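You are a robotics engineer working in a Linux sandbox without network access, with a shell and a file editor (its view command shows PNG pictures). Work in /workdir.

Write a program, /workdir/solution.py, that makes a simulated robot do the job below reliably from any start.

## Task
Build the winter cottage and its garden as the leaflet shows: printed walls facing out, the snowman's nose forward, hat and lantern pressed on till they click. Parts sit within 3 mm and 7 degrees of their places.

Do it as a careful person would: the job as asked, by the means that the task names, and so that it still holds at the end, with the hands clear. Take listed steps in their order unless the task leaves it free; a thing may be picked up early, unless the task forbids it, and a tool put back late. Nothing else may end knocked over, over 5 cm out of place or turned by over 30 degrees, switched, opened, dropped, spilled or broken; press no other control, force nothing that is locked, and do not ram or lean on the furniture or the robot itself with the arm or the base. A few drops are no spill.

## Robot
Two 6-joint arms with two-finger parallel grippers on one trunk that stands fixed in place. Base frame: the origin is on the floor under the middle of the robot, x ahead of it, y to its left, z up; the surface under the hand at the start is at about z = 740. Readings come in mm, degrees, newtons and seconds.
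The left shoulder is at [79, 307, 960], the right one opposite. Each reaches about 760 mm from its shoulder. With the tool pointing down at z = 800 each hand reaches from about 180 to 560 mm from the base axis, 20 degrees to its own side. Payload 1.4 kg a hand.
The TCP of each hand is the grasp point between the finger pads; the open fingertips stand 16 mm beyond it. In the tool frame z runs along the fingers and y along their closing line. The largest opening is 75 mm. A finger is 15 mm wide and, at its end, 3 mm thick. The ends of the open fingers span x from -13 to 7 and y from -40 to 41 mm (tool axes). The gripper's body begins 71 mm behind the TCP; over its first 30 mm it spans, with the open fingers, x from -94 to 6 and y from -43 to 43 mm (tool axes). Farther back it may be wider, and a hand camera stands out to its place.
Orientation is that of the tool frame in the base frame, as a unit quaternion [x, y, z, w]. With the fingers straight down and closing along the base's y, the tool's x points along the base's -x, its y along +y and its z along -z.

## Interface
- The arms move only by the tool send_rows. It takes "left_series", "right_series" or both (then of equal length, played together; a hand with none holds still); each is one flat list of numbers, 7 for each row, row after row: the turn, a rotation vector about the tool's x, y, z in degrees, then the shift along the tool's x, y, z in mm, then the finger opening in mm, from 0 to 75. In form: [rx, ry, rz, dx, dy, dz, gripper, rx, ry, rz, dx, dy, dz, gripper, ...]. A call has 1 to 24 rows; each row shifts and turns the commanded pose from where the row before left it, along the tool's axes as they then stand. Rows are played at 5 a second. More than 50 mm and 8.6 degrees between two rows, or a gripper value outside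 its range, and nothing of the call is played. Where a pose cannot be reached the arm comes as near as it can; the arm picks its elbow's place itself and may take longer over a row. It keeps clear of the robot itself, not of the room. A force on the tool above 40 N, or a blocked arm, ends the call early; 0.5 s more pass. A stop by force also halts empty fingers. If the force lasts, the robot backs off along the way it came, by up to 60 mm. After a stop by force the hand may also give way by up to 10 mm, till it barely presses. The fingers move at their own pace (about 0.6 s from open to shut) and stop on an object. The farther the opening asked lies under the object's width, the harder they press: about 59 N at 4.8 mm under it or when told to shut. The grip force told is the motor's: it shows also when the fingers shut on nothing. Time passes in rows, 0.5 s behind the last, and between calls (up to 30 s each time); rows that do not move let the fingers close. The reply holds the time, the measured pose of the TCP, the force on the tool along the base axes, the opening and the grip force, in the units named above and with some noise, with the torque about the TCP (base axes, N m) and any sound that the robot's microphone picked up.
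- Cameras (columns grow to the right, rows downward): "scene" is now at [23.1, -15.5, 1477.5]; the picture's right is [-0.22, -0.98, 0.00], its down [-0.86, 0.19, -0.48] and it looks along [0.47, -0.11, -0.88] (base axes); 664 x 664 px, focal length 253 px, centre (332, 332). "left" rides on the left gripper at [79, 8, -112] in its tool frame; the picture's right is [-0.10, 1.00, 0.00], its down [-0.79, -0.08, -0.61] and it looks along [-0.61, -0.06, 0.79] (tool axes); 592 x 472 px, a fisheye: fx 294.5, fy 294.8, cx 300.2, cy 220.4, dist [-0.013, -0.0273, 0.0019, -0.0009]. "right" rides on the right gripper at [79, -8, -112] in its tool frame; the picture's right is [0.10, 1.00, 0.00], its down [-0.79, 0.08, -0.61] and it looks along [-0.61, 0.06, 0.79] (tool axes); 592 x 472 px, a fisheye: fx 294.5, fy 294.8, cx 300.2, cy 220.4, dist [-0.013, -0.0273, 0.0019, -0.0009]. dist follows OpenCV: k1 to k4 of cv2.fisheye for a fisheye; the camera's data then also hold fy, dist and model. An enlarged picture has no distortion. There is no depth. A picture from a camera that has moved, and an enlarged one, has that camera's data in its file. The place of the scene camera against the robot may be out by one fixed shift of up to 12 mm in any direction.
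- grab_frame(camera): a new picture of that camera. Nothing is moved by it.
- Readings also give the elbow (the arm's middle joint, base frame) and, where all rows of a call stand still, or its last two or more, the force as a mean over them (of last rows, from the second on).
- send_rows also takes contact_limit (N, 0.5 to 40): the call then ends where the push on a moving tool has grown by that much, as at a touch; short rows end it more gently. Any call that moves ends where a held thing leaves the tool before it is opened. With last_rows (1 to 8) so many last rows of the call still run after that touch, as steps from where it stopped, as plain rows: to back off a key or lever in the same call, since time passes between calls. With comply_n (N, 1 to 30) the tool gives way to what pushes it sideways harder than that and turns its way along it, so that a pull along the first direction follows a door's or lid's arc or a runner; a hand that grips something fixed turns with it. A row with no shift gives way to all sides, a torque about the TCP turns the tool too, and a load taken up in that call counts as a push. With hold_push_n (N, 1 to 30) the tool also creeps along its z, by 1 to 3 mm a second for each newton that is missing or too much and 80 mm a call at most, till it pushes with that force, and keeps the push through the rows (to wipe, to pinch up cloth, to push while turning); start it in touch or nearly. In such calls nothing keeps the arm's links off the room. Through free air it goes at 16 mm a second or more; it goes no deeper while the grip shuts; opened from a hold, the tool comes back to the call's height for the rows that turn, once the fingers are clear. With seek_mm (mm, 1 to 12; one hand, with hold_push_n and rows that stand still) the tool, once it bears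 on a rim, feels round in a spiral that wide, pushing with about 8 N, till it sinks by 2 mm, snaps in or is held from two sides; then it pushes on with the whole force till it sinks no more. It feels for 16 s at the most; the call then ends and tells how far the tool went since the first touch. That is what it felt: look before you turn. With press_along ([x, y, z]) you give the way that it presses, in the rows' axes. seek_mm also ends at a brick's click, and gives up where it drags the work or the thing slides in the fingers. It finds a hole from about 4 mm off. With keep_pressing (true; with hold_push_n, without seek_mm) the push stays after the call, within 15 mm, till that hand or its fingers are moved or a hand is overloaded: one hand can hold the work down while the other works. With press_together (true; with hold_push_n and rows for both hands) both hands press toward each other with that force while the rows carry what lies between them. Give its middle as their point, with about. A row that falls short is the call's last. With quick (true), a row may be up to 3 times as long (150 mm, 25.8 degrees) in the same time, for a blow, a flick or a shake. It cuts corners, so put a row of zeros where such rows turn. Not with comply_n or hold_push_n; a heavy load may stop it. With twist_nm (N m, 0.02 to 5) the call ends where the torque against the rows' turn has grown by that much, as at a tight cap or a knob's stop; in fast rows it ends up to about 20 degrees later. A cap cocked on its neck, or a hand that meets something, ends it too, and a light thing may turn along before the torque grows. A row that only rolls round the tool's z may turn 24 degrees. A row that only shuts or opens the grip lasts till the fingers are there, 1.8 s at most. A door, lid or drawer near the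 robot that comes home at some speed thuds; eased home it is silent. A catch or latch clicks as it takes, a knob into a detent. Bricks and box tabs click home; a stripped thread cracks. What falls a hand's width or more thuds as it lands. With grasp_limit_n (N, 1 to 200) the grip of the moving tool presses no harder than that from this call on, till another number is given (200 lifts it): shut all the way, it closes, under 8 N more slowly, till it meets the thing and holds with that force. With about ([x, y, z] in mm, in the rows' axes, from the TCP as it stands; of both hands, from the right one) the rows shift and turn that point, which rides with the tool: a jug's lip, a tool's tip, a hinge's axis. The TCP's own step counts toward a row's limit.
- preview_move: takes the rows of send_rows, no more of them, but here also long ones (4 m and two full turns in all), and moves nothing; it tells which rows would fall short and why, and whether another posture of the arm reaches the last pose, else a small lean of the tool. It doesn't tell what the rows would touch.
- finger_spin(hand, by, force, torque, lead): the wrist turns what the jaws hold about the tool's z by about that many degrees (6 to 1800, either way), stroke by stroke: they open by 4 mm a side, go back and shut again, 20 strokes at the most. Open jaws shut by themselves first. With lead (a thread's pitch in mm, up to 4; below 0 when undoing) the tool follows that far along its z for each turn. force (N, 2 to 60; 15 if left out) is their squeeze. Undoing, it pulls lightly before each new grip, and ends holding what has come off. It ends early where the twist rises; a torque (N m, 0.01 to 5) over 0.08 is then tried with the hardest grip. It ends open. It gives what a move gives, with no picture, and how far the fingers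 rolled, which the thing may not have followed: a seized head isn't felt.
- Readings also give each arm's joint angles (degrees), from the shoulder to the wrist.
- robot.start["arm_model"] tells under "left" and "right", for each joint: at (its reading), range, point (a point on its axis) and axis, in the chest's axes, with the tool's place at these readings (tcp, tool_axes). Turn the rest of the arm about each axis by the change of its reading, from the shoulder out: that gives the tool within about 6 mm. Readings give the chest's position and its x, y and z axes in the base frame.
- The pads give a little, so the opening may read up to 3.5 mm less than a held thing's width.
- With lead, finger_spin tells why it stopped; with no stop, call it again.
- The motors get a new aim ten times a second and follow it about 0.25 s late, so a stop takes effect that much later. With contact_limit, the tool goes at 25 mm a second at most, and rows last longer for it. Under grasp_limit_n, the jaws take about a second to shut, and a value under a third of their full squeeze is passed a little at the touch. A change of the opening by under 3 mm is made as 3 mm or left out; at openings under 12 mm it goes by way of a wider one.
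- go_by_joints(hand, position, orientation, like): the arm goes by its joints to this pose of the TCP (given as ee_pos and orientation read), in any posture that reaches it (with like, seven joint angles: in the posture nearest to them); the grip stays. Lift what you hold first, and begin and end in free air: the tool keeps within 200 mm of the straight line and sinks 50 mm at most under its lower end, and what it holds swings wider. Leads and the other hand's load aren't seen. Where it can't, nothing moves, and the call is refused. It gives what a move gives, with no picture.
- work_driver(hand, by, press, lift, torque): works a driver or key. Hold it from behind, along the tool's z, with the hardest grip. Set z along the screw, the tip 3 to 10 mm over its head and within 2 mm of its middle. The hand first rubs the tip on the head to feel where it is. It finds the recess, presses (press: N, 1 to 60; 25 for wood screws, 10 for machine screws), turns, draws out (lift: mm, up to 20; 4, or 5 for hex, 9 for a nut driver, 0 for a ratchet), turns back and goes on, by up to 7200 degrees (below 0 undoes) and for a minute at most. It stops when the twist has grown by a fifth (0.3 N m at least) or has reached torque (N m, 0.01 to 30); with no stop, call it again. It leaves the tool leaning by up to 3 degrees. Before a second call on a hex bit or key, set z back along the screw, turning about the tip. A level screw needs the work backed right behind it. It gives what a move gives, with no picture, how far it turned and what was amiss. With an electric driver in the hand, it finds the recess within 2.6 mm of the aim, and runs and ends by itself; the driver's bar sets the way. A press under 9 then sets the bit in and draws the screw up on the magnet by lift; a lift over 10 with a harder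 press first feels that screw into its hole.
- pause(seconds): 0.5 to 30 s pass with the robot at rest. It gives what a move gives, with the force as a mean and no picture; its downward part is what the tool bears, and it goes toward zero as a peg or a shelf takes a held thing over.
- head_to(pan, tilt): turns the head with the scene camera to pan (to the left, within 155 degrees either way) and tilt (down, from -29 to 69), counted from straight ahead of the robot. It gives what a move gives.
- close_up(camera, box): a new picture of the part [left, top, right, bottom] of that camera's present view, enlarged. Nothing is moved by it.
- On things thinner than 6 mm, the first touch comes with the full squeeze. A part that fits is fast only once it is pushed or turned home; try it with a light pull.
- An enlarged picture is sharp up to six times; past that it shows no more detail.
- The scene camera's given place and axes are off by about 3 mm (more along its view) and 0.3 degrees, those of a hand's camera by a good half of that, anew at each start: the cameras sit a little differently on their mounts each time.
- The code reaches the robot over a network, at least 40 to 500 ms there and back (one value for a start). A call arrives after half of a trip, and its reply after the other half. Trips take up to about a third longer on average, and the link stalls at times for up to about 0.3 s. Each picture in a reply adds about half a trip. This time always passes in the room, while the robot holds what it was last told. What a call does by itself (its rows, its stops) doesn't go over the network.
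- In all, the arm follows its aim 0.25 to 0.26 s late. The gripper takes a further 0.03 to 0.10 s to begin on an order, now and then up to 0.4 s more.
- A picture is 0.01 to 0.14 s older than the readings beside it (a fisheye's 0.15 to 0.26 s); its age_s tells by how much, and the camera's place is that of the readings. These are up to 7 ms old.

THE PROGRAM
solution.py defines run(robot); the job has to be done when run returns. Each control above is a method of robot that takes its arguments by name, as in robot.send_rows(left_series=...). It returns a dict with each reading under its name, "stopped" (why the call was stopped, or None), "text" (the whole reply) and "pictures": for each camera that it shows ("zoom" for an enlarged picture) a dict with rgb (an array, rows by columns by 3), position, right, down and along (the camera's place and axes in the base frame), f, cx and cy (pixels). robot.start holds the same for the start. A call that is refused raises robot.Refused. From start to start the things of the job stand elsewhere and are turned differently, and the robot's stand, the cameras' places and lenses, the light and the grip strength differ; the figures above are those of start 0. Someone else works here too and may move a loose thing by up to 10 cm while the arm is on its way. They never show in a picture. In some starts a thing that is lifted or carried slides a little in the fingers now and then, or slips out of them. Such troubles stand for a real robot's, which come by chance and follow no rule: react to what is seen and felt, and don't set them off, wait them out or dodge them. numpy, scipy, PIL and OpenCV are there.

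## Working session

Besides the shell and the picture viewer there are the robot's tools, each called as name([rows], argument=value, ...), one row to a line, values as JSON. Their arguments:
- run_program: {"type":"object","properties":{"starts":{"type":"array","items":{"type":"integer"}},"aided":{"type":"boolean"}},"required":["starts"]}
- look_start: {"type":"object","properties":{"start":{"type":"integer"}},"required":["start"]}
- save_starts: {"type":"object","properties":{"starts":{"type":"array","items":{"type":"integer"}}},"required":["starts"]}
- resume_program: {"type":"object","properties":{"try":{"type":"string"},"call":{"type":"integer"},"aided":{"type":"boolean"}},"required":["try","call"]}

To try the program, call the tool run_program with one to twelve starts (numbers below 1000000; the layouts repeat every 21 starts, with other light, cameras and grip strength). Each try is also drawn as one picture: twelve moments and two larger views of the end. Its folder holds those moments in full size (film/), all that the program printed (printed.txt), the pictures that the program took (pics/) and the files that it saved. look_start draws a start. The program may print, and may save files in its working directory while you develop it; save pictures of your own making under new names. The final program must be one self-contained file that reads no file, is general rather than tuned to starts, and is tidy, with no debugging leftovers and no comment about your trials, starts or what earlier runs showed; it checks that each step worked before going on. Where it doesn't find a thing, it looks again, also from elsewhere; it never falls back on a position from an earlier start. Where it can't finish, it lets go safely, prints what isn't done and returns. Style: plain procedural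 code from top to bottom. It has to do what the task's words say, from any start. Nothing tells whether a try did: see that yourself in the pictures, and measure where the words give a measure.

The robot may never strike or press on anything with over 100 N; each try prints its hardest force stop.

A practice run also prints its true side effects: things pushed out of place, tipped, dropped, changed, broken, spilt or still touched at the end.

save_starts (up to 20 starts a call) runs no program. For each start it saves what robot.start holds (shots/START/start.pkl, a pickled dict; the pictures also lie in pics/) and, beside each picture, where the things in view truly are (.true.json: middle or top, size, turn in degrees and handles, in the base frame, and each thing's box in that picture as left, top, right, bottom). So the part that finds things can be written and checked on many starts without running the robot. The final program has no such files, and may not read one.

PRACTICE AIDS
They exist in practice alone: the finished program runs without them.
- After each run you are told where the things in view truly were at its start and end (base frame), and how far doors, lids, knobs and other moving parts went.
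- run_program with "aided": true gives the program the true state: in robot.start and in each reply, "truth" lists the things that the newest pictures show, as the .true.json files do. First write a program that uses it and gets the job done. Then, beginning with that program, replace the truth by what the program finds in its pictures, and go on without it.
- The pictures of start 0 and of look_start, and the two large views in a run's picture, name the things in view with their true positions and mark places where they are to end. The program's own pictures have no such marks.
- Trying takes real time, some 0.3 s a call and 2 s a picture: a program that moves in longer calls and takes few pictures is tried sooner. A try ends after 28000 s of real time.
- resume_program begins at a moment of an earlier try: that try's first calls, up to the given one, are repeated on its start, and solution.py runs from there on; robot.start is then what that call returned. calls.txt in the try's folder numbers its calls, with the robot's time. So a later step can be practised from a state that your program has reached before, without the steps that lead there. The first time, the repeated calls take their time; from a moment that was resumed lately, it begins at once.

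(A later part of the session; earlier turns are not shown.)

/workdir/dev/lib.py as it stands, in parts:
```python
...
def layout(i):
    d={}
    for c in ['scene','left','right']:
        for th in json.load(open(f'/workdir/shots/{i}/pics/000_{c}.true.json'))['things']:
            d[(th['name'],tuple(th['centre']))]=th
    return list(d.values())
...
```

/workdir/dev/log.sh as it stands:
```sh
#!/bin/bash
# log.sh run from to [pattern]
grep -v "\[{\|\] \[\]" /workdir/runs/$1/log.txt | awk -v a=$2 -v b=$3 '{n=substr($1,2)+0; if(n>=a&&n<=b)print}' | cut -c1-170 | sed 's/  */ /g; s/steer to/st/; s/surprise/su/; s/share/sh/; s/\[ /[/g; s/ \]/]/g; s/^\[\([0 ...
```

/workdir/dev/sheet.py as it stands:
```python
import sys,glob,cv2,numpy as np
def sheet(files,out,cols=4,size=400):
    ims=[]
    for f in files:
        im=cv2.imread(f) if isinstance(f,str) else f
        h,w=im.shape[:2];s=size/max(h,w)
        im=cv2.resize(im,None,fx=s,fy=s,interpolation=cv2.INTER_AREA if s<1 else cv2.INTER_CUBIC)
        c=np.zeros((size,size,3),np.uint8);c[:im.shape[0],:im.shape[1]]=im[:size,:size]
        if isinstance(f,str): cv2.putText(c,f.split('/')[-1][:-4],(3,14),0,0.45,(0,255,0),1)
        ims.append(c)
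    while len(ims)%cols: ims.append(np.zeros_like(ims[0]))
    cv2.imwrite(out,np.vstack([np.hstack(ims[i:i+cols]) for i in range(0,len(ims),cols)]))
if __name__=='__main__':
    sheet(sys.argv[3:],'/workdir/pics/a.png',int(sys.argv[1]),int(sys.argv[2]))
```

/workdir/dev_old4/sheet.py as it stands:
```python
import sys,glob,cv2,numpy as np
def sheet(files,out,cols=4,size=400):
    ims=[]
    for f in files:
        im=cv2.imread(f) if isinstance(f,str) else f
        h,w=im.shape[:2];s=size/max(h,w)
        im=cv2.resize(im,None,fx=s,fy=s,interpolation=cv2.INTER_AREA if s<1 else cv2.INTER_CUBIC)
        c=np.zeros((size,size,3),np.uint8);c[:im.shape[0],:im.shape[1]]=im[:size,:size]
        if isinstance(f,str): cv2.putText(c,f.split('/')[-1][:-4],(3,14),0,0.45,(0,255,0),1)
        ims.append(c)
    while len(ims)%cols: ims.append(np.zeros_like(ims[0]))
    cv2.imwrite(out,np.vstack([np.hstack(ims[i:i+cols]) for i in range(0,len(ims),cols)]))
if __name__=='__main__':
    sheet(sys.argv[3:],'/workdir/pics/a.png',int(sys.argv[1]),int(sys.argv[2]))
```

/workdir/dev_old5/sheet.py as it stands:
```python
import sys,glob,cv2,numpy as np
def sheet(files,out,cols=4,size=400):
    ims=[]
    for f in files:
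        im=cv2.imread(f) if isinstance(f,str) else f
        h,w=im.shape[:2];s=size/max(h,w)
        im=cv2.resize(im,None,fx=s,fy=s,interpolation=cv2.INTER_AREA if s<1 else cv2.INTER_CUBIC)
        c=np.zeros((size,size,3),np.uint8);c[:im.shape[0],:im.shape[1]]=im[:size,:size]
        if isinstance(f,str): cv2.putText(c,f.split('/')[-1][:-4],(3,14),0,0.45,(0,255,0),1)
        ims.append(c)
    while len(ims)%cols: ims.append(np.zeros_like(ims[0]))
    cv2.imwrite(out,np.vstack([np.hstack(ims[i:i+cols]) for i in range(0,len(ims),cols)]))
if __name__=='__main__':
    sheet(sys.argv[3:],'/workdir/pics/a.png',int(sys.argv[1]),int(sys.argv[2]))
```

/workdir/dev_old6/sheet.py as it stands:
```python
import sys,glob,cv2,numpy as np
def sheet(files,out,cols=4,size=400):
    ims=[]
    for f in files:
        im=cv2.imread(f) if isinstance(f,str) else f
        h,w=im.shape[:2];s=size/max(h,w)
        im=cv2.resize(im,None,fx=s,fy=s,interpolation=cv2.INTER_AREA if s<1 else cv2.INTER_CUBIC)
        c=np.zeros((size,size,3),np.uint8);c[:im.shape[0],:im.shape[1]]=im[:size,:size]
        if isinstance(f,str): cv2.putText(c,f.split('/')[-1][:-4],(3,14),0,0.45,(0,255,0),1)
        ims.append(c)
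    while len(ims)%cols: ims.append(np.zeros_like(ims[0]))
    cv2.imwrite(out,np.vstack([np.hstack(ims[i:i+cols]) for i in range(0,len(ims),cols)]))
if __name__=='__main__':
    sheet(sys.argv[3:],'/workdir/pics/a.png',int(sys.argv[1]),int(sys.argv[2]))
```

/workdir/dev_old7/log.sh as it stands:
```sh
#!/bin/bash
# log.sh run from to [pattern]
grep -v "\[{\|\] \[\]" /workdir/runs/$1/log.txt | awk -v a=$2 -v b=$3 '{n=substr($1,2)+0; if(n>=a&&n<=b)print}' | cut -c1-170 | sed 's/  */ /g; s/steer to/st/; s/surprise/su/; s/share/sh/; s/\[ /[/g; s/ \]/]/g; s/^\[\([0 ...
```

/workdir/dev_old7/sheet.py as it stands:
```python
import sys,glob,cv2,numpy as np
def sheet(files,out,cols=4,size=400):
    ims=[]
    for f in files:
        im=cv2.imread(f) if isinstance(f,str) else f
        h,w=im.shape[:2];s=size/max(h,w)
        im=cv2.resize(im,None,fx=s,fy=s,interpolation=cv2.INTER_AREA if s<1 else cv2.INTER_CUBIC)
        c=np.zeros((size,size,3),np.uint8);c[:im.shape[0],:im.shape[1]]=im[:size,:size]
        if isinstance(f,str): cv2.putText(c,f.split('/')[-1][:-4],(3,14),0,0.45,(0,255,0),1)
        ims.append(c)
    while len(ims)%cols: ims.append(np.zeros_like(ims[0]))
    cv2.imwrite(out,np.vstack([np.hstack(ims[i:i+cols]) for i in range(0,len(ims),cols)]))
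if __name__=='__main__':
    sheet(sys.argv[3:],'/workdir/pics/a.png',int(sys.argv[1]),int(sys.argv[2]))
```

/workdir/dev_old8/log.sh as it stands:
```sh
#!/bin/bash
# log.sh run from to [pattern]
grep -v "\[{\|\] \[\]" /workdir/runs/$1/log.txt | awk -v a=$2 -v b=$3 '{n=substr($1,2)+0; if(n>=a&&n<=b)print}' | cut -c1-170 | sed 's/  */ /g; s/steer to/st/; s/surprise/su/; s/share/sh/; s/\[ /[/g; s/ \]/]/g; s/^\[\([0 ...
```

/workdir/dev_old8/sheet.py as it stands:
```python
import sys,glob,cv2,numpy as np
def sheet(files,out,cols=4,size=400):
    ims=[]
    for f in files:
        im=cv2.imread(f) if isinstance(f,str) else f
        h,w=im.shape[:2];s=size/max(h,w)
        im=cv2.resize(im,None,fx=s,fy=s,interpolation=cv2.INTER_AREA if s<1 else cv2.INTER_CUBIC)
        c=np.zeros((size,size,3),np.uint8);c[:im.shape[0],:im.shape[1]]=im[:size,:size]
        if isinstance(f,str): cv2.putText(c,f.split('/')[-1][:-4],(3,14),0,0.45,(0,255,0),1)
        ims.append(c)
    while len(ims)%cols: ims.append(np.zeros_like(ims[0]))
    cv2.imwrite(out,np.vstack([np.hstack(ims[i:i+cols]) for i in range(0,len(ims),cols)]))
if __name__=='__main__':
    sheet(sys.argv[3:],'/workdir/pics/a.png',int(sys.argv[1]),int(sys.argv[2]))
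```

```bash
cd /workdir; cat dev/plan.py; dev/log.sh 033_start111 520 600 | grep -v "inch \|fit base\|fit rack\|fit holder" | cut -c1-150 | head -60
```

```text
# ---------------------------------------------------------------- choosing grips

GRIPS = {  # heights on the part where it may be pinched, where along the fingers, its width there, the squeeze (N)
    "tea light": ([13.5], 11, 36, 20), "roof": ([66], 7, 18, 30),
    "window gable": ([55, 68], 4, 3, 40), "door gable": ([55, 68], 4, 3, 40), "side wall": ([42], 4, 3, 40),
    "fence": ([17], 6, 3, 40), "gate post": ([30], 6, 12, 30),
    "green tree": ([32], 14, 28.4, 22), "teal tree": ([28], 14, 25.4, 22), "gold tree": ([25], 14, 23, 22),
    "snowman body": ([25.5], 9, 28.6, 25), "lamp post": ([23], 11, 10.4, 30),
    "snowman head": ([8.5], 11.5, 22, 25), "hat": ([9.5], 11.5, 14, 40), "lantern": ([4.5], 12, 15, 55)}
END_GRIPS = {"fence": ([15], 9, 68, 40), "lantern": ([10.5], 13, 21, 15)}  # the same, from end to end
FLAT = WALLS + ("fence",)


def likenesses(kind):
    """The turns about its own z that leave a part looking the same."""
    count = 36 if kind in ROUND else {"gate post": 4, "fence": 2, "roof": 2}.get(kind, 1)
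    return np.array([pose(turn("z", 360 * k / count)) for k in range(count)])


def hold_of(kind, grip):
    """With the tool at this pose in a part's axes: the heights for it, where along the fingers, the width, the squeeze."""
    by_ends = kind in END_GRIPS and abs(grip[2 if kind in ROUND else 0, 1]) > 0.7
    return (END_GRIPS if by_ends else GRIPS)[kind]


def grips_of(cell, kind):
    """The tool poses in which a part may be held, in the part's axes, and how much each is disliked."""
    if kind not in cell["grips"]:
        spins = range(0, 360 // len(likenesses(kind)), 90 if kind in ("roof", "fence") else 180)
        leans = range(-75, 76, 5) if kind in FLAT else range(-130, 131, 5)
        if kind == "snowman head":
            spins, leans = (70, 80, 90, 100, 110, 250, 270, 290), leans[::2]
        turns = [(turn("z", spin) @ turn("y", -lean), min((lean / 22) ** 2, 4 + abs(lean) / 22))
                 for spin in spins for lean in leans]
        if kind == "lantern":
            turns += [(turn("z", spin) @ turn("x", roll), 3) for spin in (0, 5) for roll in (90, -90)]
        poses, costs = [], []
        for R, cost in turns:
            R = R @ DOWN
            heights, pad, width, _ = hold_of(kind, R)
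            solids = hand_shape("right", width + 3)["solids"]
            by_ends = width != GRIPS[kind][2]
            cost += 6 * by_ends + (6 * (R[1, 0] > 0) + 5 * R[0, 0] ** 2) * (kind == "snowman head")
            for k, height in enumerate(heights):
                grip = pose(R, (0, 0, height) - R @ (2 * (pad > 12.5), 0, pad) + 4 * ("tree" in kind) * R[:, 2] * (1, 1, 0))
                if (distance_to(solids, apply(inv(grip), cell["forms"][kind]["skin"][:, :3])) > 0).all():
                    poses.append(grip)
                    costs.append(cost + 0.3 * k)
        cell["grips"][kind] = np.array(poses), np.array(costs)
    return cell["grips"][kind]


def grip_costs(cell, kind, T, gap, maps, failed=(), leeway=0):
    """For each hand and grip, the least cost of holding a part that stands at T, and the tool's pose for it.

    gap: by how much the fingers are to open beyond the part; failed: (hand, tool pose) that didn't work there.
    """
    grips = grips_of(cell, kind)[0]
    poses = T @ likenesses(kind) @ grips[:, None]
    widths = np.array([hold_of(kind, grip)[2] for grip in grips])
    costs = np.zeros((2,) + poses.shape[:2])
    for k, hand in enumerate(SIDE):
        for width in set(widths):
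            some = poses[widths == width]
            costs[k, widths == width] = pose_costs(cell["arms"][hand], some.reshape(-1, 4, 4),
                                                   min(width + gap - 1.5 * leeway, 75), maps, leeway).reshape(some.shape[:2])
        for other, tool in failed:
            if other == hand:
                costs[k] += 1 + 5 * np.exp(((poses[..., :3, :3] * tool[:3, :3]).sum((2, 3)) - 3) / 0.3)
    return costs.min(2), poses[np.arange(len(grips)), costs.argmin(2)]


def pose_on(cell, on, place):
    """The pose of a place given in the axes of the thing named, or else of the robot. A pin faces as the base does."""
    if on is None:
        return place
    T = cell["things"][on]["T"]
    return T @ pose(turn("z", 0 if on in BOARDS else heading(cell["things"]["base"]["T"]) - heading(T))) @ place


def apart(thing, A, B):
    """How far two poses of a part are from each other: at its foot and its middle in mm, and in degrees."""
    alike = A @ likenesses(thing["kind"])
    off = inv(alike[(alike[:, :3, :3] * B[:3, :3]).sum((1, 2)).argmax()]) @ B
    angles = np.degrees(rotvec(off[:3, :3])) * (1, 1, thing["kind"] not in ROUND)
    return np.linalg.norm([off[:3, 3], middle_of(thing, off) - thing["form"]["centre"], angles], axis=1)


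def free_spots(cell, name, maps, count):
    """Places on the table, in reach of both hands where possible, with room all round for a part."""
    free = (maps[..., 0] == 0).astype(np.uint8)
    free[:int(cell["front"] - MAP_CORNER[0])] = 0
    points = grid(230, 560, -420, 360, 10, TABLE).reshape(-1, 3)
    room = height_at(cv2.distanceTransform(free, cv2.DIST_L2, 3), points) - TABLE
    room -= 0.8 * cell["things"][name]["form"]["radius"]
    worth = np.where(room > 10, np.minimum(room, 45) - 0.08 * np.hypot(points[:, 0] - 340, points[:, 1]), -np.inf)
    spots = []
    while len(spots) < count and np.isfinite(worth.max()):
        spots.append(points[worth.argmax()])
        worth[np.linalg.norm(points - spots[-1], axis=1) < 70] = -np.inf
    return spots


def stopovers(cell, name, maps):
    """Where a part may be put down for a new grip: (the board that it then stands in, its place)."""
    form, kind = cell["things"][name]["form"], cell["things"][name]["kind"]
    if kind in FLAT:
        slots = [("base", pose(turn("z", a), (x, y, 0))) for x, y, a in SLOTS.values()]
        slots += [("rack", pose(None, (x, y, 0))) for x, y in RACK_SLOTS]
        return [(on, place @ pose(turn("z", a))) for on, place in slots for a in (0, 180)[:2 // len(likenesses(kind))]
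                if height_at(maps[..., 0], apply(pose_on(cell, on, place), grid(-41, 41, 0, 0, 2))).max() < TABLE + 20]
    found = []
    for spot in free_spots(cell, name, maps, 5):
        for a, b in RESTS[kind][2]:
            T = at_rest(form, turn("x", a) @ turn("y", b), TABLE)
            T[:2, 3] -= apply(T, form["centre"])[:2]
            yaws = [0] if kind in ROUND and abs(T[2, 2]) > 0.99 else range(0, 360, 30)
            found += [(None, pose(turn("z", yaw), spot * (1, 1, 0)) @ T) for yaw in yaws]
    return found


def plan_move(cell, name, later=None, leeway=0):
    """The first leg of the cheapest way to bring a part to its place, with stopovers if need be, or None.

    With later, which is the cell as it will be by then, the part is to wait at its first stopover.
    """
    thing = cell["things"][name]
    kind, maps = thing["kind"], room_maps(cell, [name])
    maps_then = room_maps(later, [name]) if later else maps
    dislike = grips_of(cell, kind)[1]
    take, tools = grip_costs(cell, kind, thing["T"], 11, maps, thing["failed takes"], leeway)
    goal = pose_on(later or cell, *STEPS[name])
    onward = grip_costs(cell, kind, goal, 7, maps_then, thing["failed puts"], leeway)[0] + dislike
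    stops, leg, target = [STEPS[name]], onward + (np.inf if later else 0), np.zeros(take.shape, int)
    if (take + leg).min() > 16 and np.isfinite(take).any():
        maps = np.maximum(maps, maps_then)
        stops += stopovers(cell, name, maps)
        poses = [pose_on(cell, *stop) for stop in stops[1:]]
        rests = np.array([grip_costs(cell, kind, T, 11, maps, thing["failed stops"])[0] for T in poses])
        risks = np.array([10 if T[2, 2] > 0.99 else 14 for T in poses])
        for _ in range(3 if poses else 0):
            through = rests + dislike + ((rests + onward).min((1, 2)) + risks)[:, None, None]
            target = np.where(through.min(0) < leg, through.argmin(0) + 1, target)
            leg, onward = np.minimum(leg, through.min(0)), np.minimum(onward, through.min(0))
    best = np.unravel_index((take + leg).argmin(), take.shape)
    if not np.isfinite((take + leg)[best]):
        return plan_move(cell, name, later, leeway + 1) if leeway < 2 else None
    return {"arm": cell["arms"][list(SIDE)[best[0]]], "tool": tools[best], "stop": stops[target[best]],
            "last leg": target[best] == 0, "cost": (take + leg)[best] + 12 * leeway}


def as_built(cell, name, board=None, T=None):
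    """A copy of the cell as it will be when a part's turn comes, and with a board drawn to T."""
    later = dict(cell, things={other: dict(thing) for other, thing in cell["things"].items()})
    if board:
        move_board(later, board, T)
    for other in list(STEPS)[:list(STEPS).index(name)]:
        later["things"][other].update(T=pose_on(later, *STEPS[other]), on="base")
    return later


def plan_drag(cell, board):
    """Where to draw a board if a flat part's place in it is barely in reach; else None."""
    things, now = cell["things"], cell["things"][board]["T"]
    places = {name: STEPS[name][1] if board == "base" else inv(now) @ thing["T"]
              for name, thing in standing(cell).items() if thing["on"] == "rack"}

    def costs_at(T):
        for name, place in places.items():
            kind, maps = things[name]["kind"], room_maps(as_built(cell, name, board, T), [name])
            for spare in (8, 0):
                costs = grip_costs(cell, kind, pose(None, (spare, 0, 0)) @ T @ place, 11 if board == "rack" else 7, maps)[0]
                cost = (costs + grips_of(cell, kind)[1]).min() + 8 - spare
                if np.isfinite(cost):
                    break
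            yield np.clip(cost - 5, 0, 30)

    costs = list(costs_at(now))
    if max(costs, default=0) < 5:
        return None
    members = [other for other, thing in things.items() if other == board or thing["on"] == board]
    others = widened(height_map(cell, members), 3)
    boards = widened(height_map(cell, [other for other in things if other == board or other not in BOARDS]), 3)
    choices = [(sum(costs) - 2, None)]
    for back in (15, 28, 40):
        for angle in (0, -10, 10, -19, 19):
            T = pose(None, (-back, 0, 0)) @ things[board]["home"] @ pose(turn("z", angle))
            outline = apply(T, things[board]["form"]["skin"][:, :3])
            if (height_at(boards, outline) == TABLE).all():
                effort = 0.02 * back + (0.2 if board == "base" else 0.05) * abs(angle)
                choices.append((sum(costs_at(T)) + effort + 3 * (height_at(others, outline) > TABLE).any(), T))
    return min(choices, key=lambda choice: choice[0])[1]


def plan_handle(cell, board, T):
    """By which of its walls, and how held, a board is best drawn to T: (name, arm, tool's pose), or None."""
    choices, arms = [(np.inf, None)], list(cell["arms"].values())
    for name, thing in standing(cell).items():
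        if thing["on"] == board and thing["kind"] in WALLS:
            costs, tools = grip_costs(cell, thing["kind"], thing["T"], 11, room_maps(cell, [name]), thing["failed takes"])
            costs += grips_of(cell, thing["kind"])[1]
            costs += [strain(arm, T @ inv(cell["things"][board]["T"]) @ tools[k]) for k, arm in enumerate(arms)]
            k = np.unravel_index(costs.argmin(), costs.shape)
            choices.append((costs[k], (name, arms[k[0]], tools[k])))
    return min(choices, key=lambda choice: choice[0])[1]


def plan_aside(cell, name, board=None, T=None):
    """The move that puts a loose part aside if it will be hard to take in its turn, or a board is to run into it."""
    thing, later = cell["things"][name], as_built(cell, name, board, T)
    if thing["T"] is None or thing["on"]:
        return None
    then = plan_move(later, name)
    cost = then["cost"] if then else np.inf
    if board and distance_to(cell["forms"][board]["solids"], apply(inv(T) @ thing["T"], thing["form"]["skin"][:, :3])).min() < 4:
        cost = np.inf
    move = plan_move(cell, name, later) if cost > 18 else None
    return move if move and move["cost"] < cost - 3 else None
523 dip to [0. 0. 10. 0. 0.] off [-0.9 1.1 4.1]
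524 st [-0.9 1.1 4.] off [-0.6 0.2 2.1] [4.7, 2.8, -1.7] 27.3
525 st [-0.3 0.1 -2.] off [-1.5 0.5 -2.] [2.0, 1.4, 3.6] 27.3
525 IN snowman body attempt 0 high -2.0
528 ASTRAY right wanted [31.8 60.1 61.3 8.9 60. -22.6] off [-0. 0.6 0. -0.2 -0.2 -0.1] 6.2
532 fit snowman body sh 0.68 n 174 col 0.51 su 0.8 d [-0.1 -0.5 -0.5] [0.7 -0.1 -0.]
532 check snowman body shift 0.7 angle 0.7 True
532 RESULT snowman body True
533 CHECKPOINT lamp post cpu 141 MB 235
533 plan lamp post right goal 5.3 [5. 71. 51. 14. 86. -4.]
537 fit lamp post sh 0.67 n 203 col 0.71 su 1.9 d [-5. 0.2 0.7] [-0.2 0. 0.]
537 fit lamp post sh 0.66 n 203 col 0.71 su 0.8 d [0. 0.7 0.8] [-0.1 -0.1 0.]
540 gripped lamp post 9.7 28.4
541 ASTRAY right wanted [4.4 65.7 55.5 12.6 86.4 -2.6] off [-0.1 0.9 -0.1 -0.1 -0.1 -0.1] 9.8
543 ASTRAY right wanted [4.4 65.7 55.5 12.6 86.4 -2.6] off [0. 0.6 -0. -0.1 -0. -0.1] 6.3
548 fit held lamp post sh 0.81 n 91 col 0.00 su 1.5 d [0.5 1.3 -0.5] [0. -0.4 0.]
552 dip to [0. 0. 10. 0. 0.] off [-0.4 -0.5 8.]
553 st [-0.4 -0.5 4.] off [-0.2 0.8 1.6] [1.2, -0.1, 2.8] 9.7
554 st [-0.1 0.4 -2.] off [0.1 -0.2 -1.8] [1.4, 0.1, 5.5] 9.7
554 IN lamp post attempt 0 high -1.8
559 fit lamp post sh 0.64 n 166 col 0.68 su 0.4 d [0.3 -0. 0.] [0.1 0.2 -0.]
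559 check lamp post shift 0.3 angle 0.2 True
559 RESULT lamp post True
560 CHECKPOINT lantern cpu 143 MB 235
569 search lantern None 0.15 [563.38 -458.65 746.8] None
571 search lantern [531.79 -452.92 740.] 0.14 [529.83 -513.58 740.04] None
573 search lantern [460. -221.8 740.] 0.18 [581.42 -457.62 746.78] None
576 fit lantern sh 0.31 n 135 col 0.11 su 2.1 d [-3.7 -4.9 -0.] [0. -0. -2.8]
576 fit lantern sh 0.26 n 135 col 0.13 su 0.9 d [1.9 1.6 0.] [-0. -0. 1.9]
576 other lantern 0.13 against 0.06 [12. 14. 14.]
579 search lantern [630. -221.8 740.] 0.09 [608.1 -134.45 758.76] None
581 search lantern [460. -51.8 740.] 0.13 [543.02 -179.87 758.72] None
583 search lantern [630. -51.8 740.] 0.1 [727.02 -172.79 746.84] None
585 search lantern [290. -221.8 740.] 0.18 [546.14 -124.03 758.77] None
590 fit lantern sh 0.14 n 137 col 0.14 su 1.4 d [0.2 4.1 -0.1] [-0. 0. 2.7]
590 fit lantern sh 0.08 n 132 col 0.11 su 1.3 d [2.7 2. -0.] [-0. -0. -4.5]
590 other lantern 0.22 against 0.05 [406. 389. 117.]
593 search lantern [460. 118.2 740.] 0.1 [584.28 -216.04 758.85] None
595 search lantern [630. 118.2 740.] 0.1 [669.08 -86.25 746.78] None
598 search lantern [290. -51.8 740.] 0.14 [596.89 -223.13 758.76] None
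600 search lantern [290. 118.2 740.] 0.12 [464.83 -89.46 746.68] None
```

```bash
cd /workdir; dev/log.sh 033_start111 0 175 | grep -v "inch \|fit base\|fit rack\|fit holder\|ASTRAY" | cut -c1-150 | head -75; ls runs/033_start111/film; python3 - <<'EOF'
exec(open('/workdir/dev/lib.py').read())
for t in layout(6): print(t['name'],t['centre'],t['yaw'],t['tilt'])
EOF
```

```text
13 survey roof 0.89 None [363. 318. 740.]
13 survey green tree 0.89 None [629. -20. 740.]
13 survey teal tree 0.97 None [568. -31. 740.]
13 survey snowman body 0.6 None [339. 141. 740.]
13 survey tea light 0.46 None [325. -46. 740.]
13 survey gold tree 0.9 None [396. -211. 740.]
13 survey snowman head 0.61 None [414. -152. 740.]
13 survey lamp post 0.66 None [713. -239. 740.]
13 survey lantern 0.66 None [443. 438. 747.]
13 survey hat 0.74 None [423. -23. 740.]
41 front 280.0 band [-292. 478.] [array([2., 6., 0.]), array([11., 4., -1.])]
44 fit snowman head sh 0.85 n 149 col 0.62 su 0.8 d [-0.1 0.2 0.4] [-0.1 -0.1 -0.3]
44 fit snowman head sh 0.85 n 149 col 0.62 su 0.8 d [0.6 0.2 0.4] [-0.1 -0.1 -0.3]
44 nose 0.82 median 0.16 turn 0
45 CHECKPOINT tea light cpu 14 MB 194
45 plan tea light left goal 0.8 [53. 44. 94. 27. 91. 3.]
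51 fit tea light sh 0.72 n 179 col 0.79 su 0.3 d [0.2 0.3 0.1] [-0.1 -0. 0.]
51 fit tea light sh 0.73 n 179 col 0.79 su 0.4 d [-0.6 -0.5 0.1] [-0.1 -0. 0.]
54 gripped tea light 34.0 19.6
59 fit held tea light sh 0.71 n 119 col 0.00 su 1.3 d [0.9 -0.6 -0.2] [0.4 0.1 -0.]
63 dip to [0. 0. 4. 0. 0.] off [-0.9 -0.5 2.]
64 st [-0.9 -0.5 -2.] off [0.4 0.3 -1.7] [2.4, -1.0, 4.0] 34.0
65 st [0.2 0.1 -2.] off [0.2 -0.5 -1.6] [-3.7, 0.5, 4.2] 34.0
65 IN tea light attempt 0 high -1.6
70 fit tea light sh 0.69 n 134 col 0.13 su 0.8 d [-0.4 0.2 -0.3] [-0. -0.3 0.]
70 check tea light shift 0.5 angle 0.3 True
70 RESULT tea light True
71 CHECKPOINT door gable cpu 25 MB 235
71 plan lantern left None 28.8 [-13. 40. 103. 29. 118. 76.]
75 fit lantern sh 0.05 n 92 col 0.17 su 0.3 d [0.2 -0. -0.] [-0. 0. 1.5]
75 fit lantern sh 0.05 n 94 col 0.16 su 0.1 d [0.1 -0.2 -0.] [-0. -0. 0.4]
75 other lantern 0.07 against 0.04 [36. 32. 22.]
84 search lantern None 0.16 [511.15 -506.62 746.82] None
86 search lantern [443.23 427.25 740.] 0.15 [617.7 -14.05 746.83] None
88 search lantern [460. 458.2 740.] 0.08 [478.6 430.04 746.72] None
90 search lantern [460. 288.2 740.] 0.17 [275. 133.95 740.03] None
94 fit lantern sh 0.18 n 85 col 0.18 su 0.4 d [-0.1 -1.3 0.] [-0. 0. -0.]
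94 fit lantern sh 0.19 n 88 col 0.17 su 0.3 d [0.6 0.6 0.] [0. 0. 0.]
94 other lantern 0.17 against 0.07 [40. 40. 83.]
97 search lantern [290. 458.2 740.] 0.22 [261.79 412.8 746.84] None
100 fit lantern sh 0.08 n 102 col 0.33 su 0.3 d [0.3 0.2 -0.] [0. -0. 1.4]
100 fit lantern sh 0.08 n 109 col 0.30 su 0.5 d [1.4 0.5 -0.] [0. 0. -1.1]
100 other lantern 0.11 against 0.09 [221. 221. 4.]
103 search lantern [460. 118.2 740.] 0.11 [459.9 -184.54 746.72] None
106 search lantern [290. 288.2 740.] 0.14 [462.84 -221.21 746.71] None
108 search lantern [630. 458.2 740.] 0.13 [631.57 430.89 762.77] None
111 search lantern [630. 288.2 740.] 0.12 [628.72 351.92 762.78] None
113 search lantern [290. 118.2 740.] 0.11 [465.77 -123.39 746.73] None
115 search lantern [460. -51.8 740.] 0.13 [541.97 -103.66 758.75] None
117 search lantern [630. 118.2 740.] 0.09 [588.36 -205.35 758.85] None
120 search lantern [290. -51.8 740.] 0.25 [604.8 -526.68 746.77] None
126 fit lantern sh 0.25 n 129 col 0.16 su 2.5 d [0.4 8. 0.6] [-0. -0.1 0.2]
126 fit lantern sh 0.21 n 130 col 0.12 su 2.0 d [-1.2 5.8 -0.8] [0.1 0.1 -5.6]
126 other lantern 0.21 against 0.07 [413. 411. 36.]
129 search lantern [630. -51.8 740.] 0.13 [592.41 252.38 746.75] None
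131 search lantern [460. -221.8 740.] 0.2 [579.62 -402.11 746.75] None
134 fit lantern sh 0.29 n 135 col 0.15 su 2.0 d [-0.1 -5.8 0.1] [-0. -0. 3.8]
134 fit lantern sh 0.31 n 135 col 0.13 su 2.1 d [-2.8 5.5 -0.2] [0. 0. 3.7]
134 other lantern 0.16 against 0.07 [85. 92. 83.]
137 search lantern [290. -221.8 740.] 0.22 [531.79 -452.92 739.99] None
141 fit lantern sh 0.37 n 105 col 0.23 su 1.0 d [-2.9 -0.3 -0.1] [0. -0. -0.]
141 fit lantern sh 0.37 n 105 col 0.23 su 0.7 d [-2.1 -0.3 -0.1] [0. -0. -0.]
141 other lantern 0.17 against 0.13 [2. 2. 0.]
143 search lantern [630. -221.8 740.] 0.13 [680.8 -504.07 740.05] None
143 DRAG rack side wall 1 left [-37.93 0.45] -10.163439961546038
148 fit side wall 1 sh 0.93 n 225 col 0.00 su 0.7 d [-0.1 0.1 0.1] [-0.3 -0. 0.]
150 gripped side wall 1 2.2 51.9
155 dragged [2.18 2.07] 1.525270833586199
155 plan door gable left base 16.6 [-5. 54. 65. 60. 95. -109.]
160 fit door gable sh 0.96 n 173 col 0.00 su 0.8 d [0. -0.3 0.1] [0. -0. -0.]
162 gripped door gable 2.2 52.2
167 fit held door gable sh 0.94 n 90 col 0.00 su 0.6 d [0. 0.6 0.2] [-0. 0. 0.]
171 dip to [2.5 2.2 11.5 -4. 5.] off [1.2 -0.1 9.1]
171 touch -2.4 trim [0.8 0.1 -1.9]
173 dip to [2.5 2.2 11.5 -4. 5.] off [3.1 2.6 12.8]
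00_0s.png
01_59s.png
02_127s.png
03_243s.png
04_387s.png
05_612s.png
06_888s.png
07_1092s.png
08_1286s.png
09_1670s.png
10_1951s.png
11_2285s.png
snowy garden base [530.0, 119.0, 749.0] 3.0 0
door gable [579.0, 398.0, 800.0] -95.0 0
window gable [619.0, 395.0, 800.0] -95.0 0
side wall [499.0, 405.0, 780.0] -95.0 0
side wall [539.0, 402.0, 780.0] -95.0 0
picket fence [490.0, 301.0, 767.0] -95.0 0
picket fence [530.0, 298.0, 767.0] -95.0 0
picket fence [570.0, 295.0, 767.0] -95.0 0
picket fence [610.0, 291.0, 767.0] -95.0 0
cottage roof [360.0, 315.0, 778.0] -97.0 0
battery tea light [321.0, -50.0, 758.0] -132.0 0
green paper tree [627.0, -24.0, 788.0] 143.0 0
teal paper tree [565.0, -35.0, 779.0] -124.0 0
gold paper tree [393.0, -215.0, 770.0] 81.0 0
snowman body [337.0, 137.0, 772.0] 143.0 0
snowman head [408.0, -154.0, 749.0] -124.0 0
```

```bash
cd /workdir; ls runs/033_start111/pics | grep -E "^0(0|1|7|8)" | grep png | tr '\n' ' '; python3 dev/sheet.py 3 560 runs/033_start111/pics/007_scene.png runs/033_start111/pics/008_zoom.png runs/033_start111/pics/011_zoom.png runs/033_start111/fit_0075_lantern.jpg runs/033_start111/pics/074_*.png runs/033_start111/pics/078_*.png
```

```text
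000_left.png 000_right.png 000_scene.png 009_scene.png 010_zoom.png 011_zoom.png 012_zoom.png 013_zoom.png 014_zoom.png 015_zoom.png 018_left.png 076_left.png 077_zoom.png 079_left.png 089_left.png [ WARN:0@0.024] global loadsave.cpp:275 findDecoder imread_('runs/033_start111/pics/007_scene.png'): can't open/read file: check file path/integrity
Traceback (most recent call last):
  File "/workdir/dev/sheet.py", line 14, in <module>
    sheet(sys.argv[3:],'/workdir/pics/a.png',int(sys.argv[1]),int(sys.argv[2]))
    ~~~~~^^^^^^^^^^^^^^^^^^^^^^^^^^^^^^^^^^^^^^^^^^^^^^^^^^^^^^^^^^^^^^^^^^^^^^
  File "/workdir/dev/sheet.py", line 6, in sheet
    h,w=im.shape[:2];s=size/max(h,w)
        ^^^^^^^^
AttributeError: 'NoneType' object has no attribute 'shape'
```

View /workdir/pics/a.png

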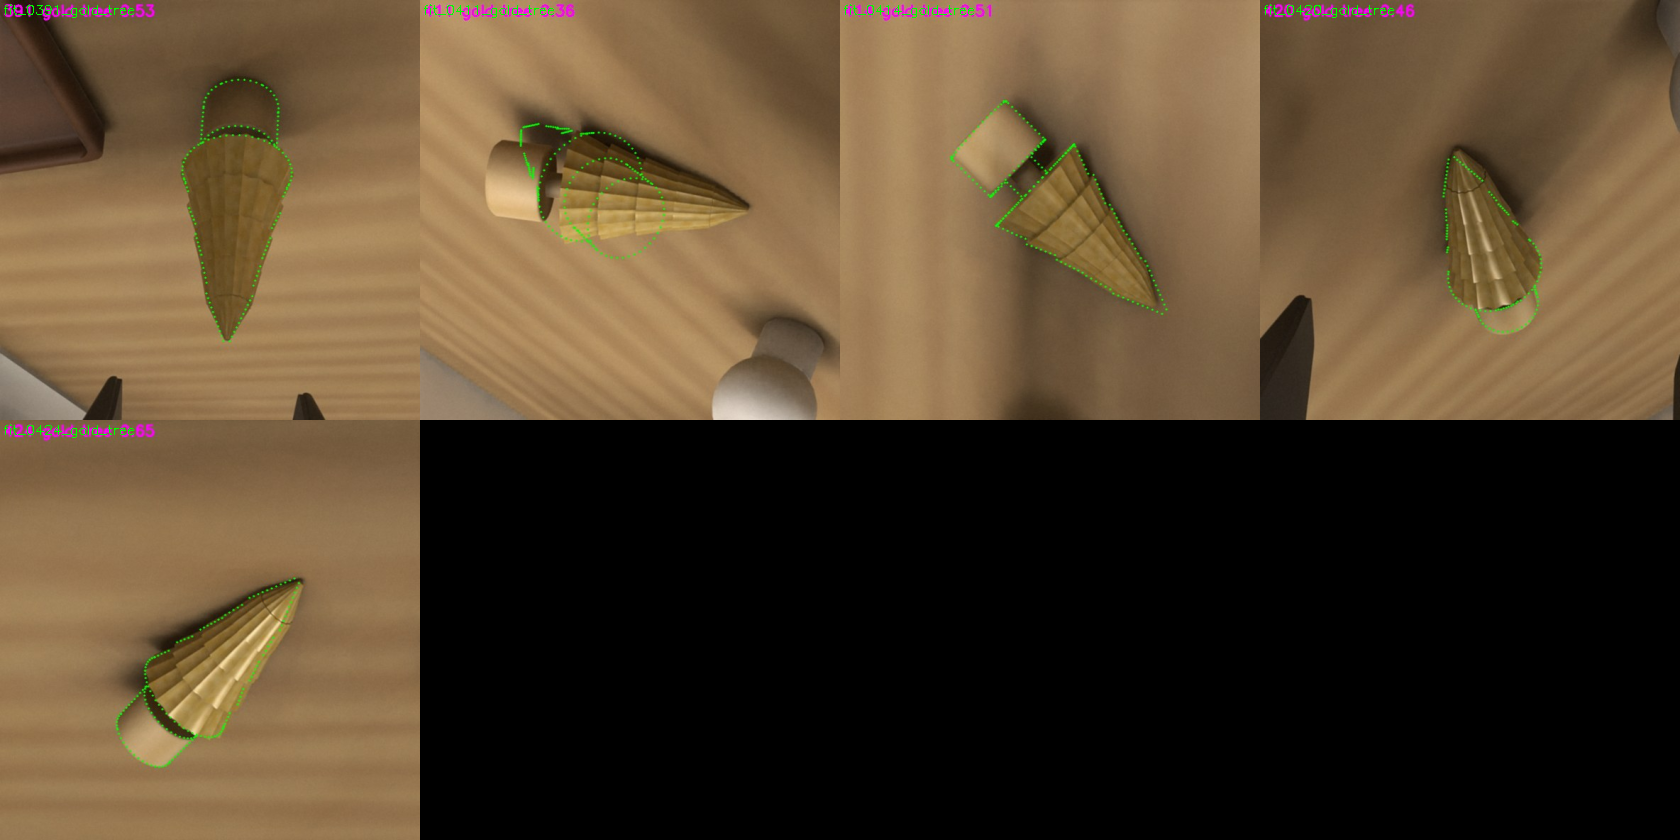

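```bash
cd /workdir; r=runs/033_start111; python3 dev/sheet.py 3 560 $r/pics/009_scene.png $r/pics/010_zoom.png $r/pics/013_zoom.png $r/fit_0075_lantern.jpg $r/pics/076_left.png $r/pics/089_left.png; ls $r/pics | sed -n 1,200p | grep png | tr '\n' ' '
```

```text
000_left.png 000_right.png 000_scene.png 009_scene.png 010_zoom.png 011_zoom.png 012_zoom.png 013_zoom.png 014_zoom.png 015_zoom.png 018_left.png 022_left.png 025_left.png 029_left.png 032_left.png 039_right.png 043_right.png 047_right.png 051_right.png 054_right.png 057_right.png 058_zoom.png 066_left.png 067_zoom.png 076_left.png 077_zoom.png 079_left.png 089_left.png 090_zoom.png 095_left.png 096_zoom.png 1000_left.png 1003_left.png 1007_left.png 1008_zoom.png 100_scene.png 1011_left.png 1015_right.png 1016_zoom.png 1019_right.png 101_zoom.png 1021_right.png 1022_zoom.png 1025_left.png 1028_right.png 1029_zoom.png 102_zoom.png 1035_left.png 1037_left.png 103_zoom.png 1041_left.png 1042_zoom.png 1045_left.png 1049_right.png 104_zoom.png 1050_zoom.png 1052_right.png 1054_right.png 1055_zoom.png 1057_right.png 1058_zoom.png 105_zoom.png 1060_right.png 1061_zoom.png 1063_right.png 1064_zoom.png 1068_left.png 1069_zoom.png 106_zoom.png 1072_left.png 1073_zoom.png 1078_right.png 1079_zoom.png 1081_right.png 1082_zoom.png 108_left.png 111_left.png 113_left.png 117_left.png 118_zoom.png 122_left.png 124_left.png 125_zoom.png 129_left.png 132_left.png 135_left.png 138_left.png 141_left.png 143_left.png 145_left.png 149_left.png 155_right.png 156_zoom.png 159_right.png 162_right.png 164_right.png 165_zoom.png 168_right.png 172_right.png 173_zoom.png 
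```

View /workdir/pics/a.png

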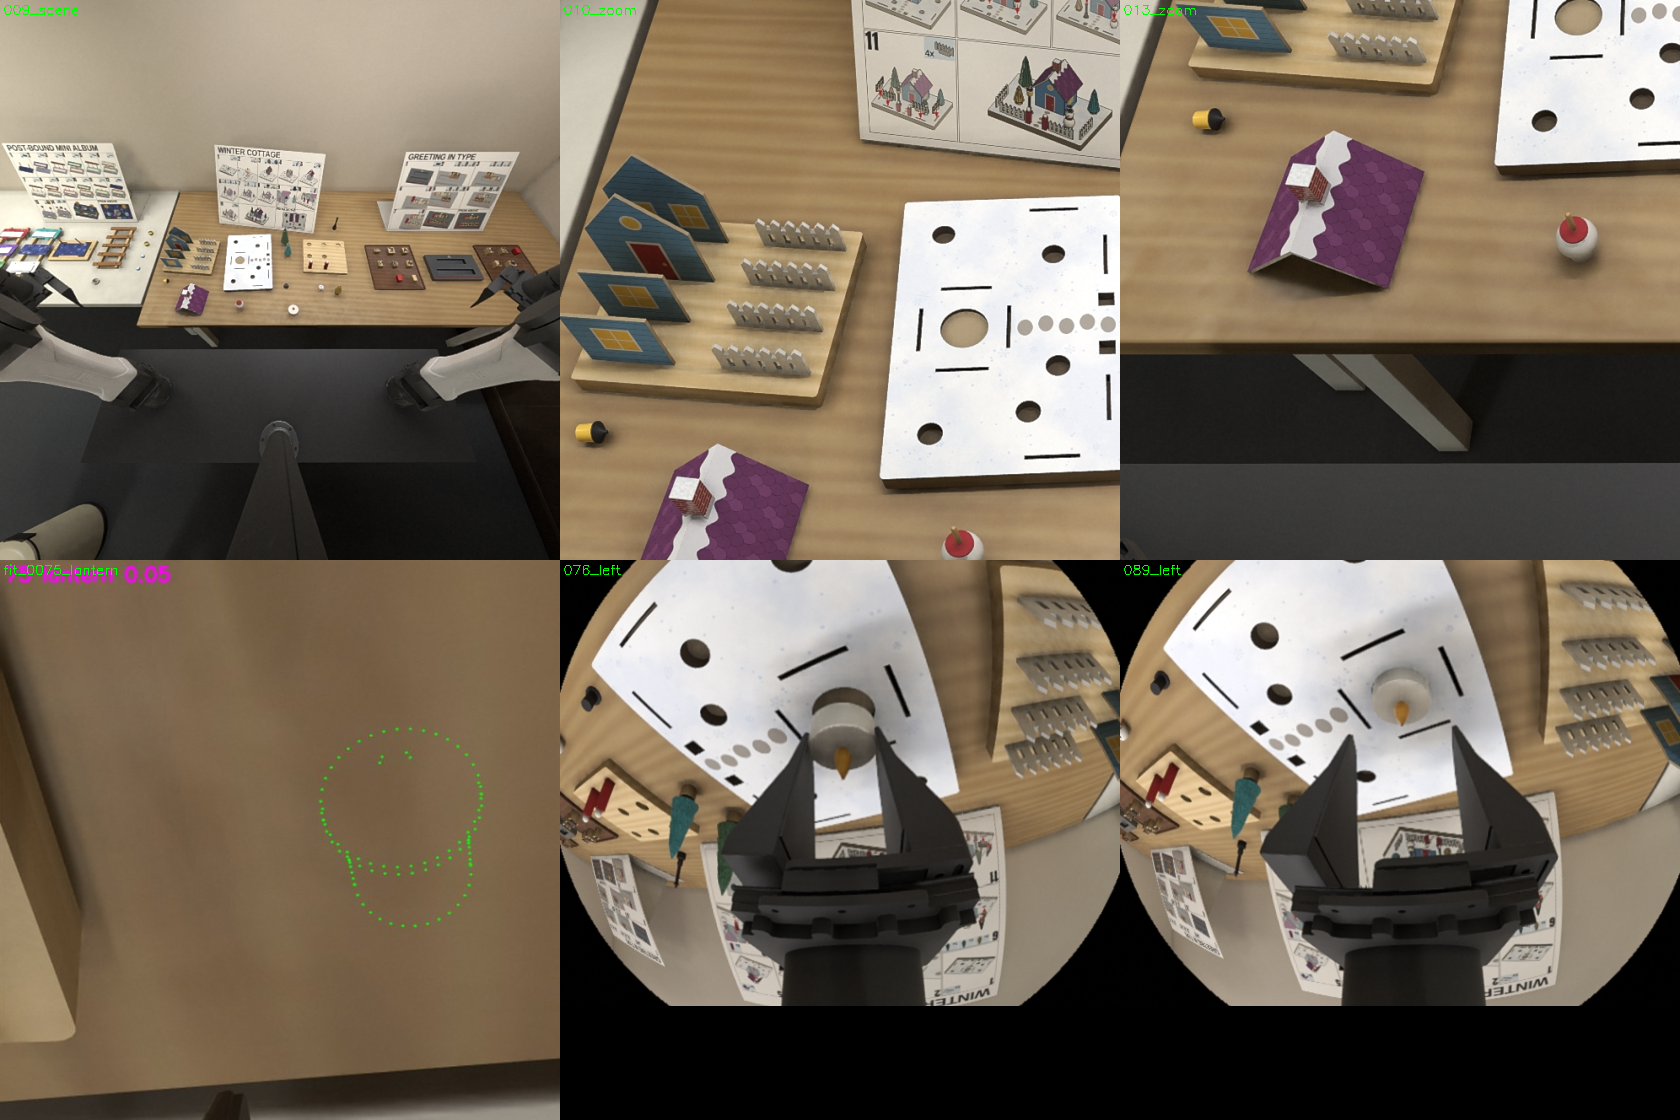

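```bash
cd /workdir; r=runs/033_start111; python3 dev/sheet.py 3 560 $r/pics/101_zoom.png $r/pics/104_zoom.png $r/pics/095_left.png $r/pics/108_left.png $r/pics/111_left.png $r/pics/122_left.png
```

```text
(no output)
```

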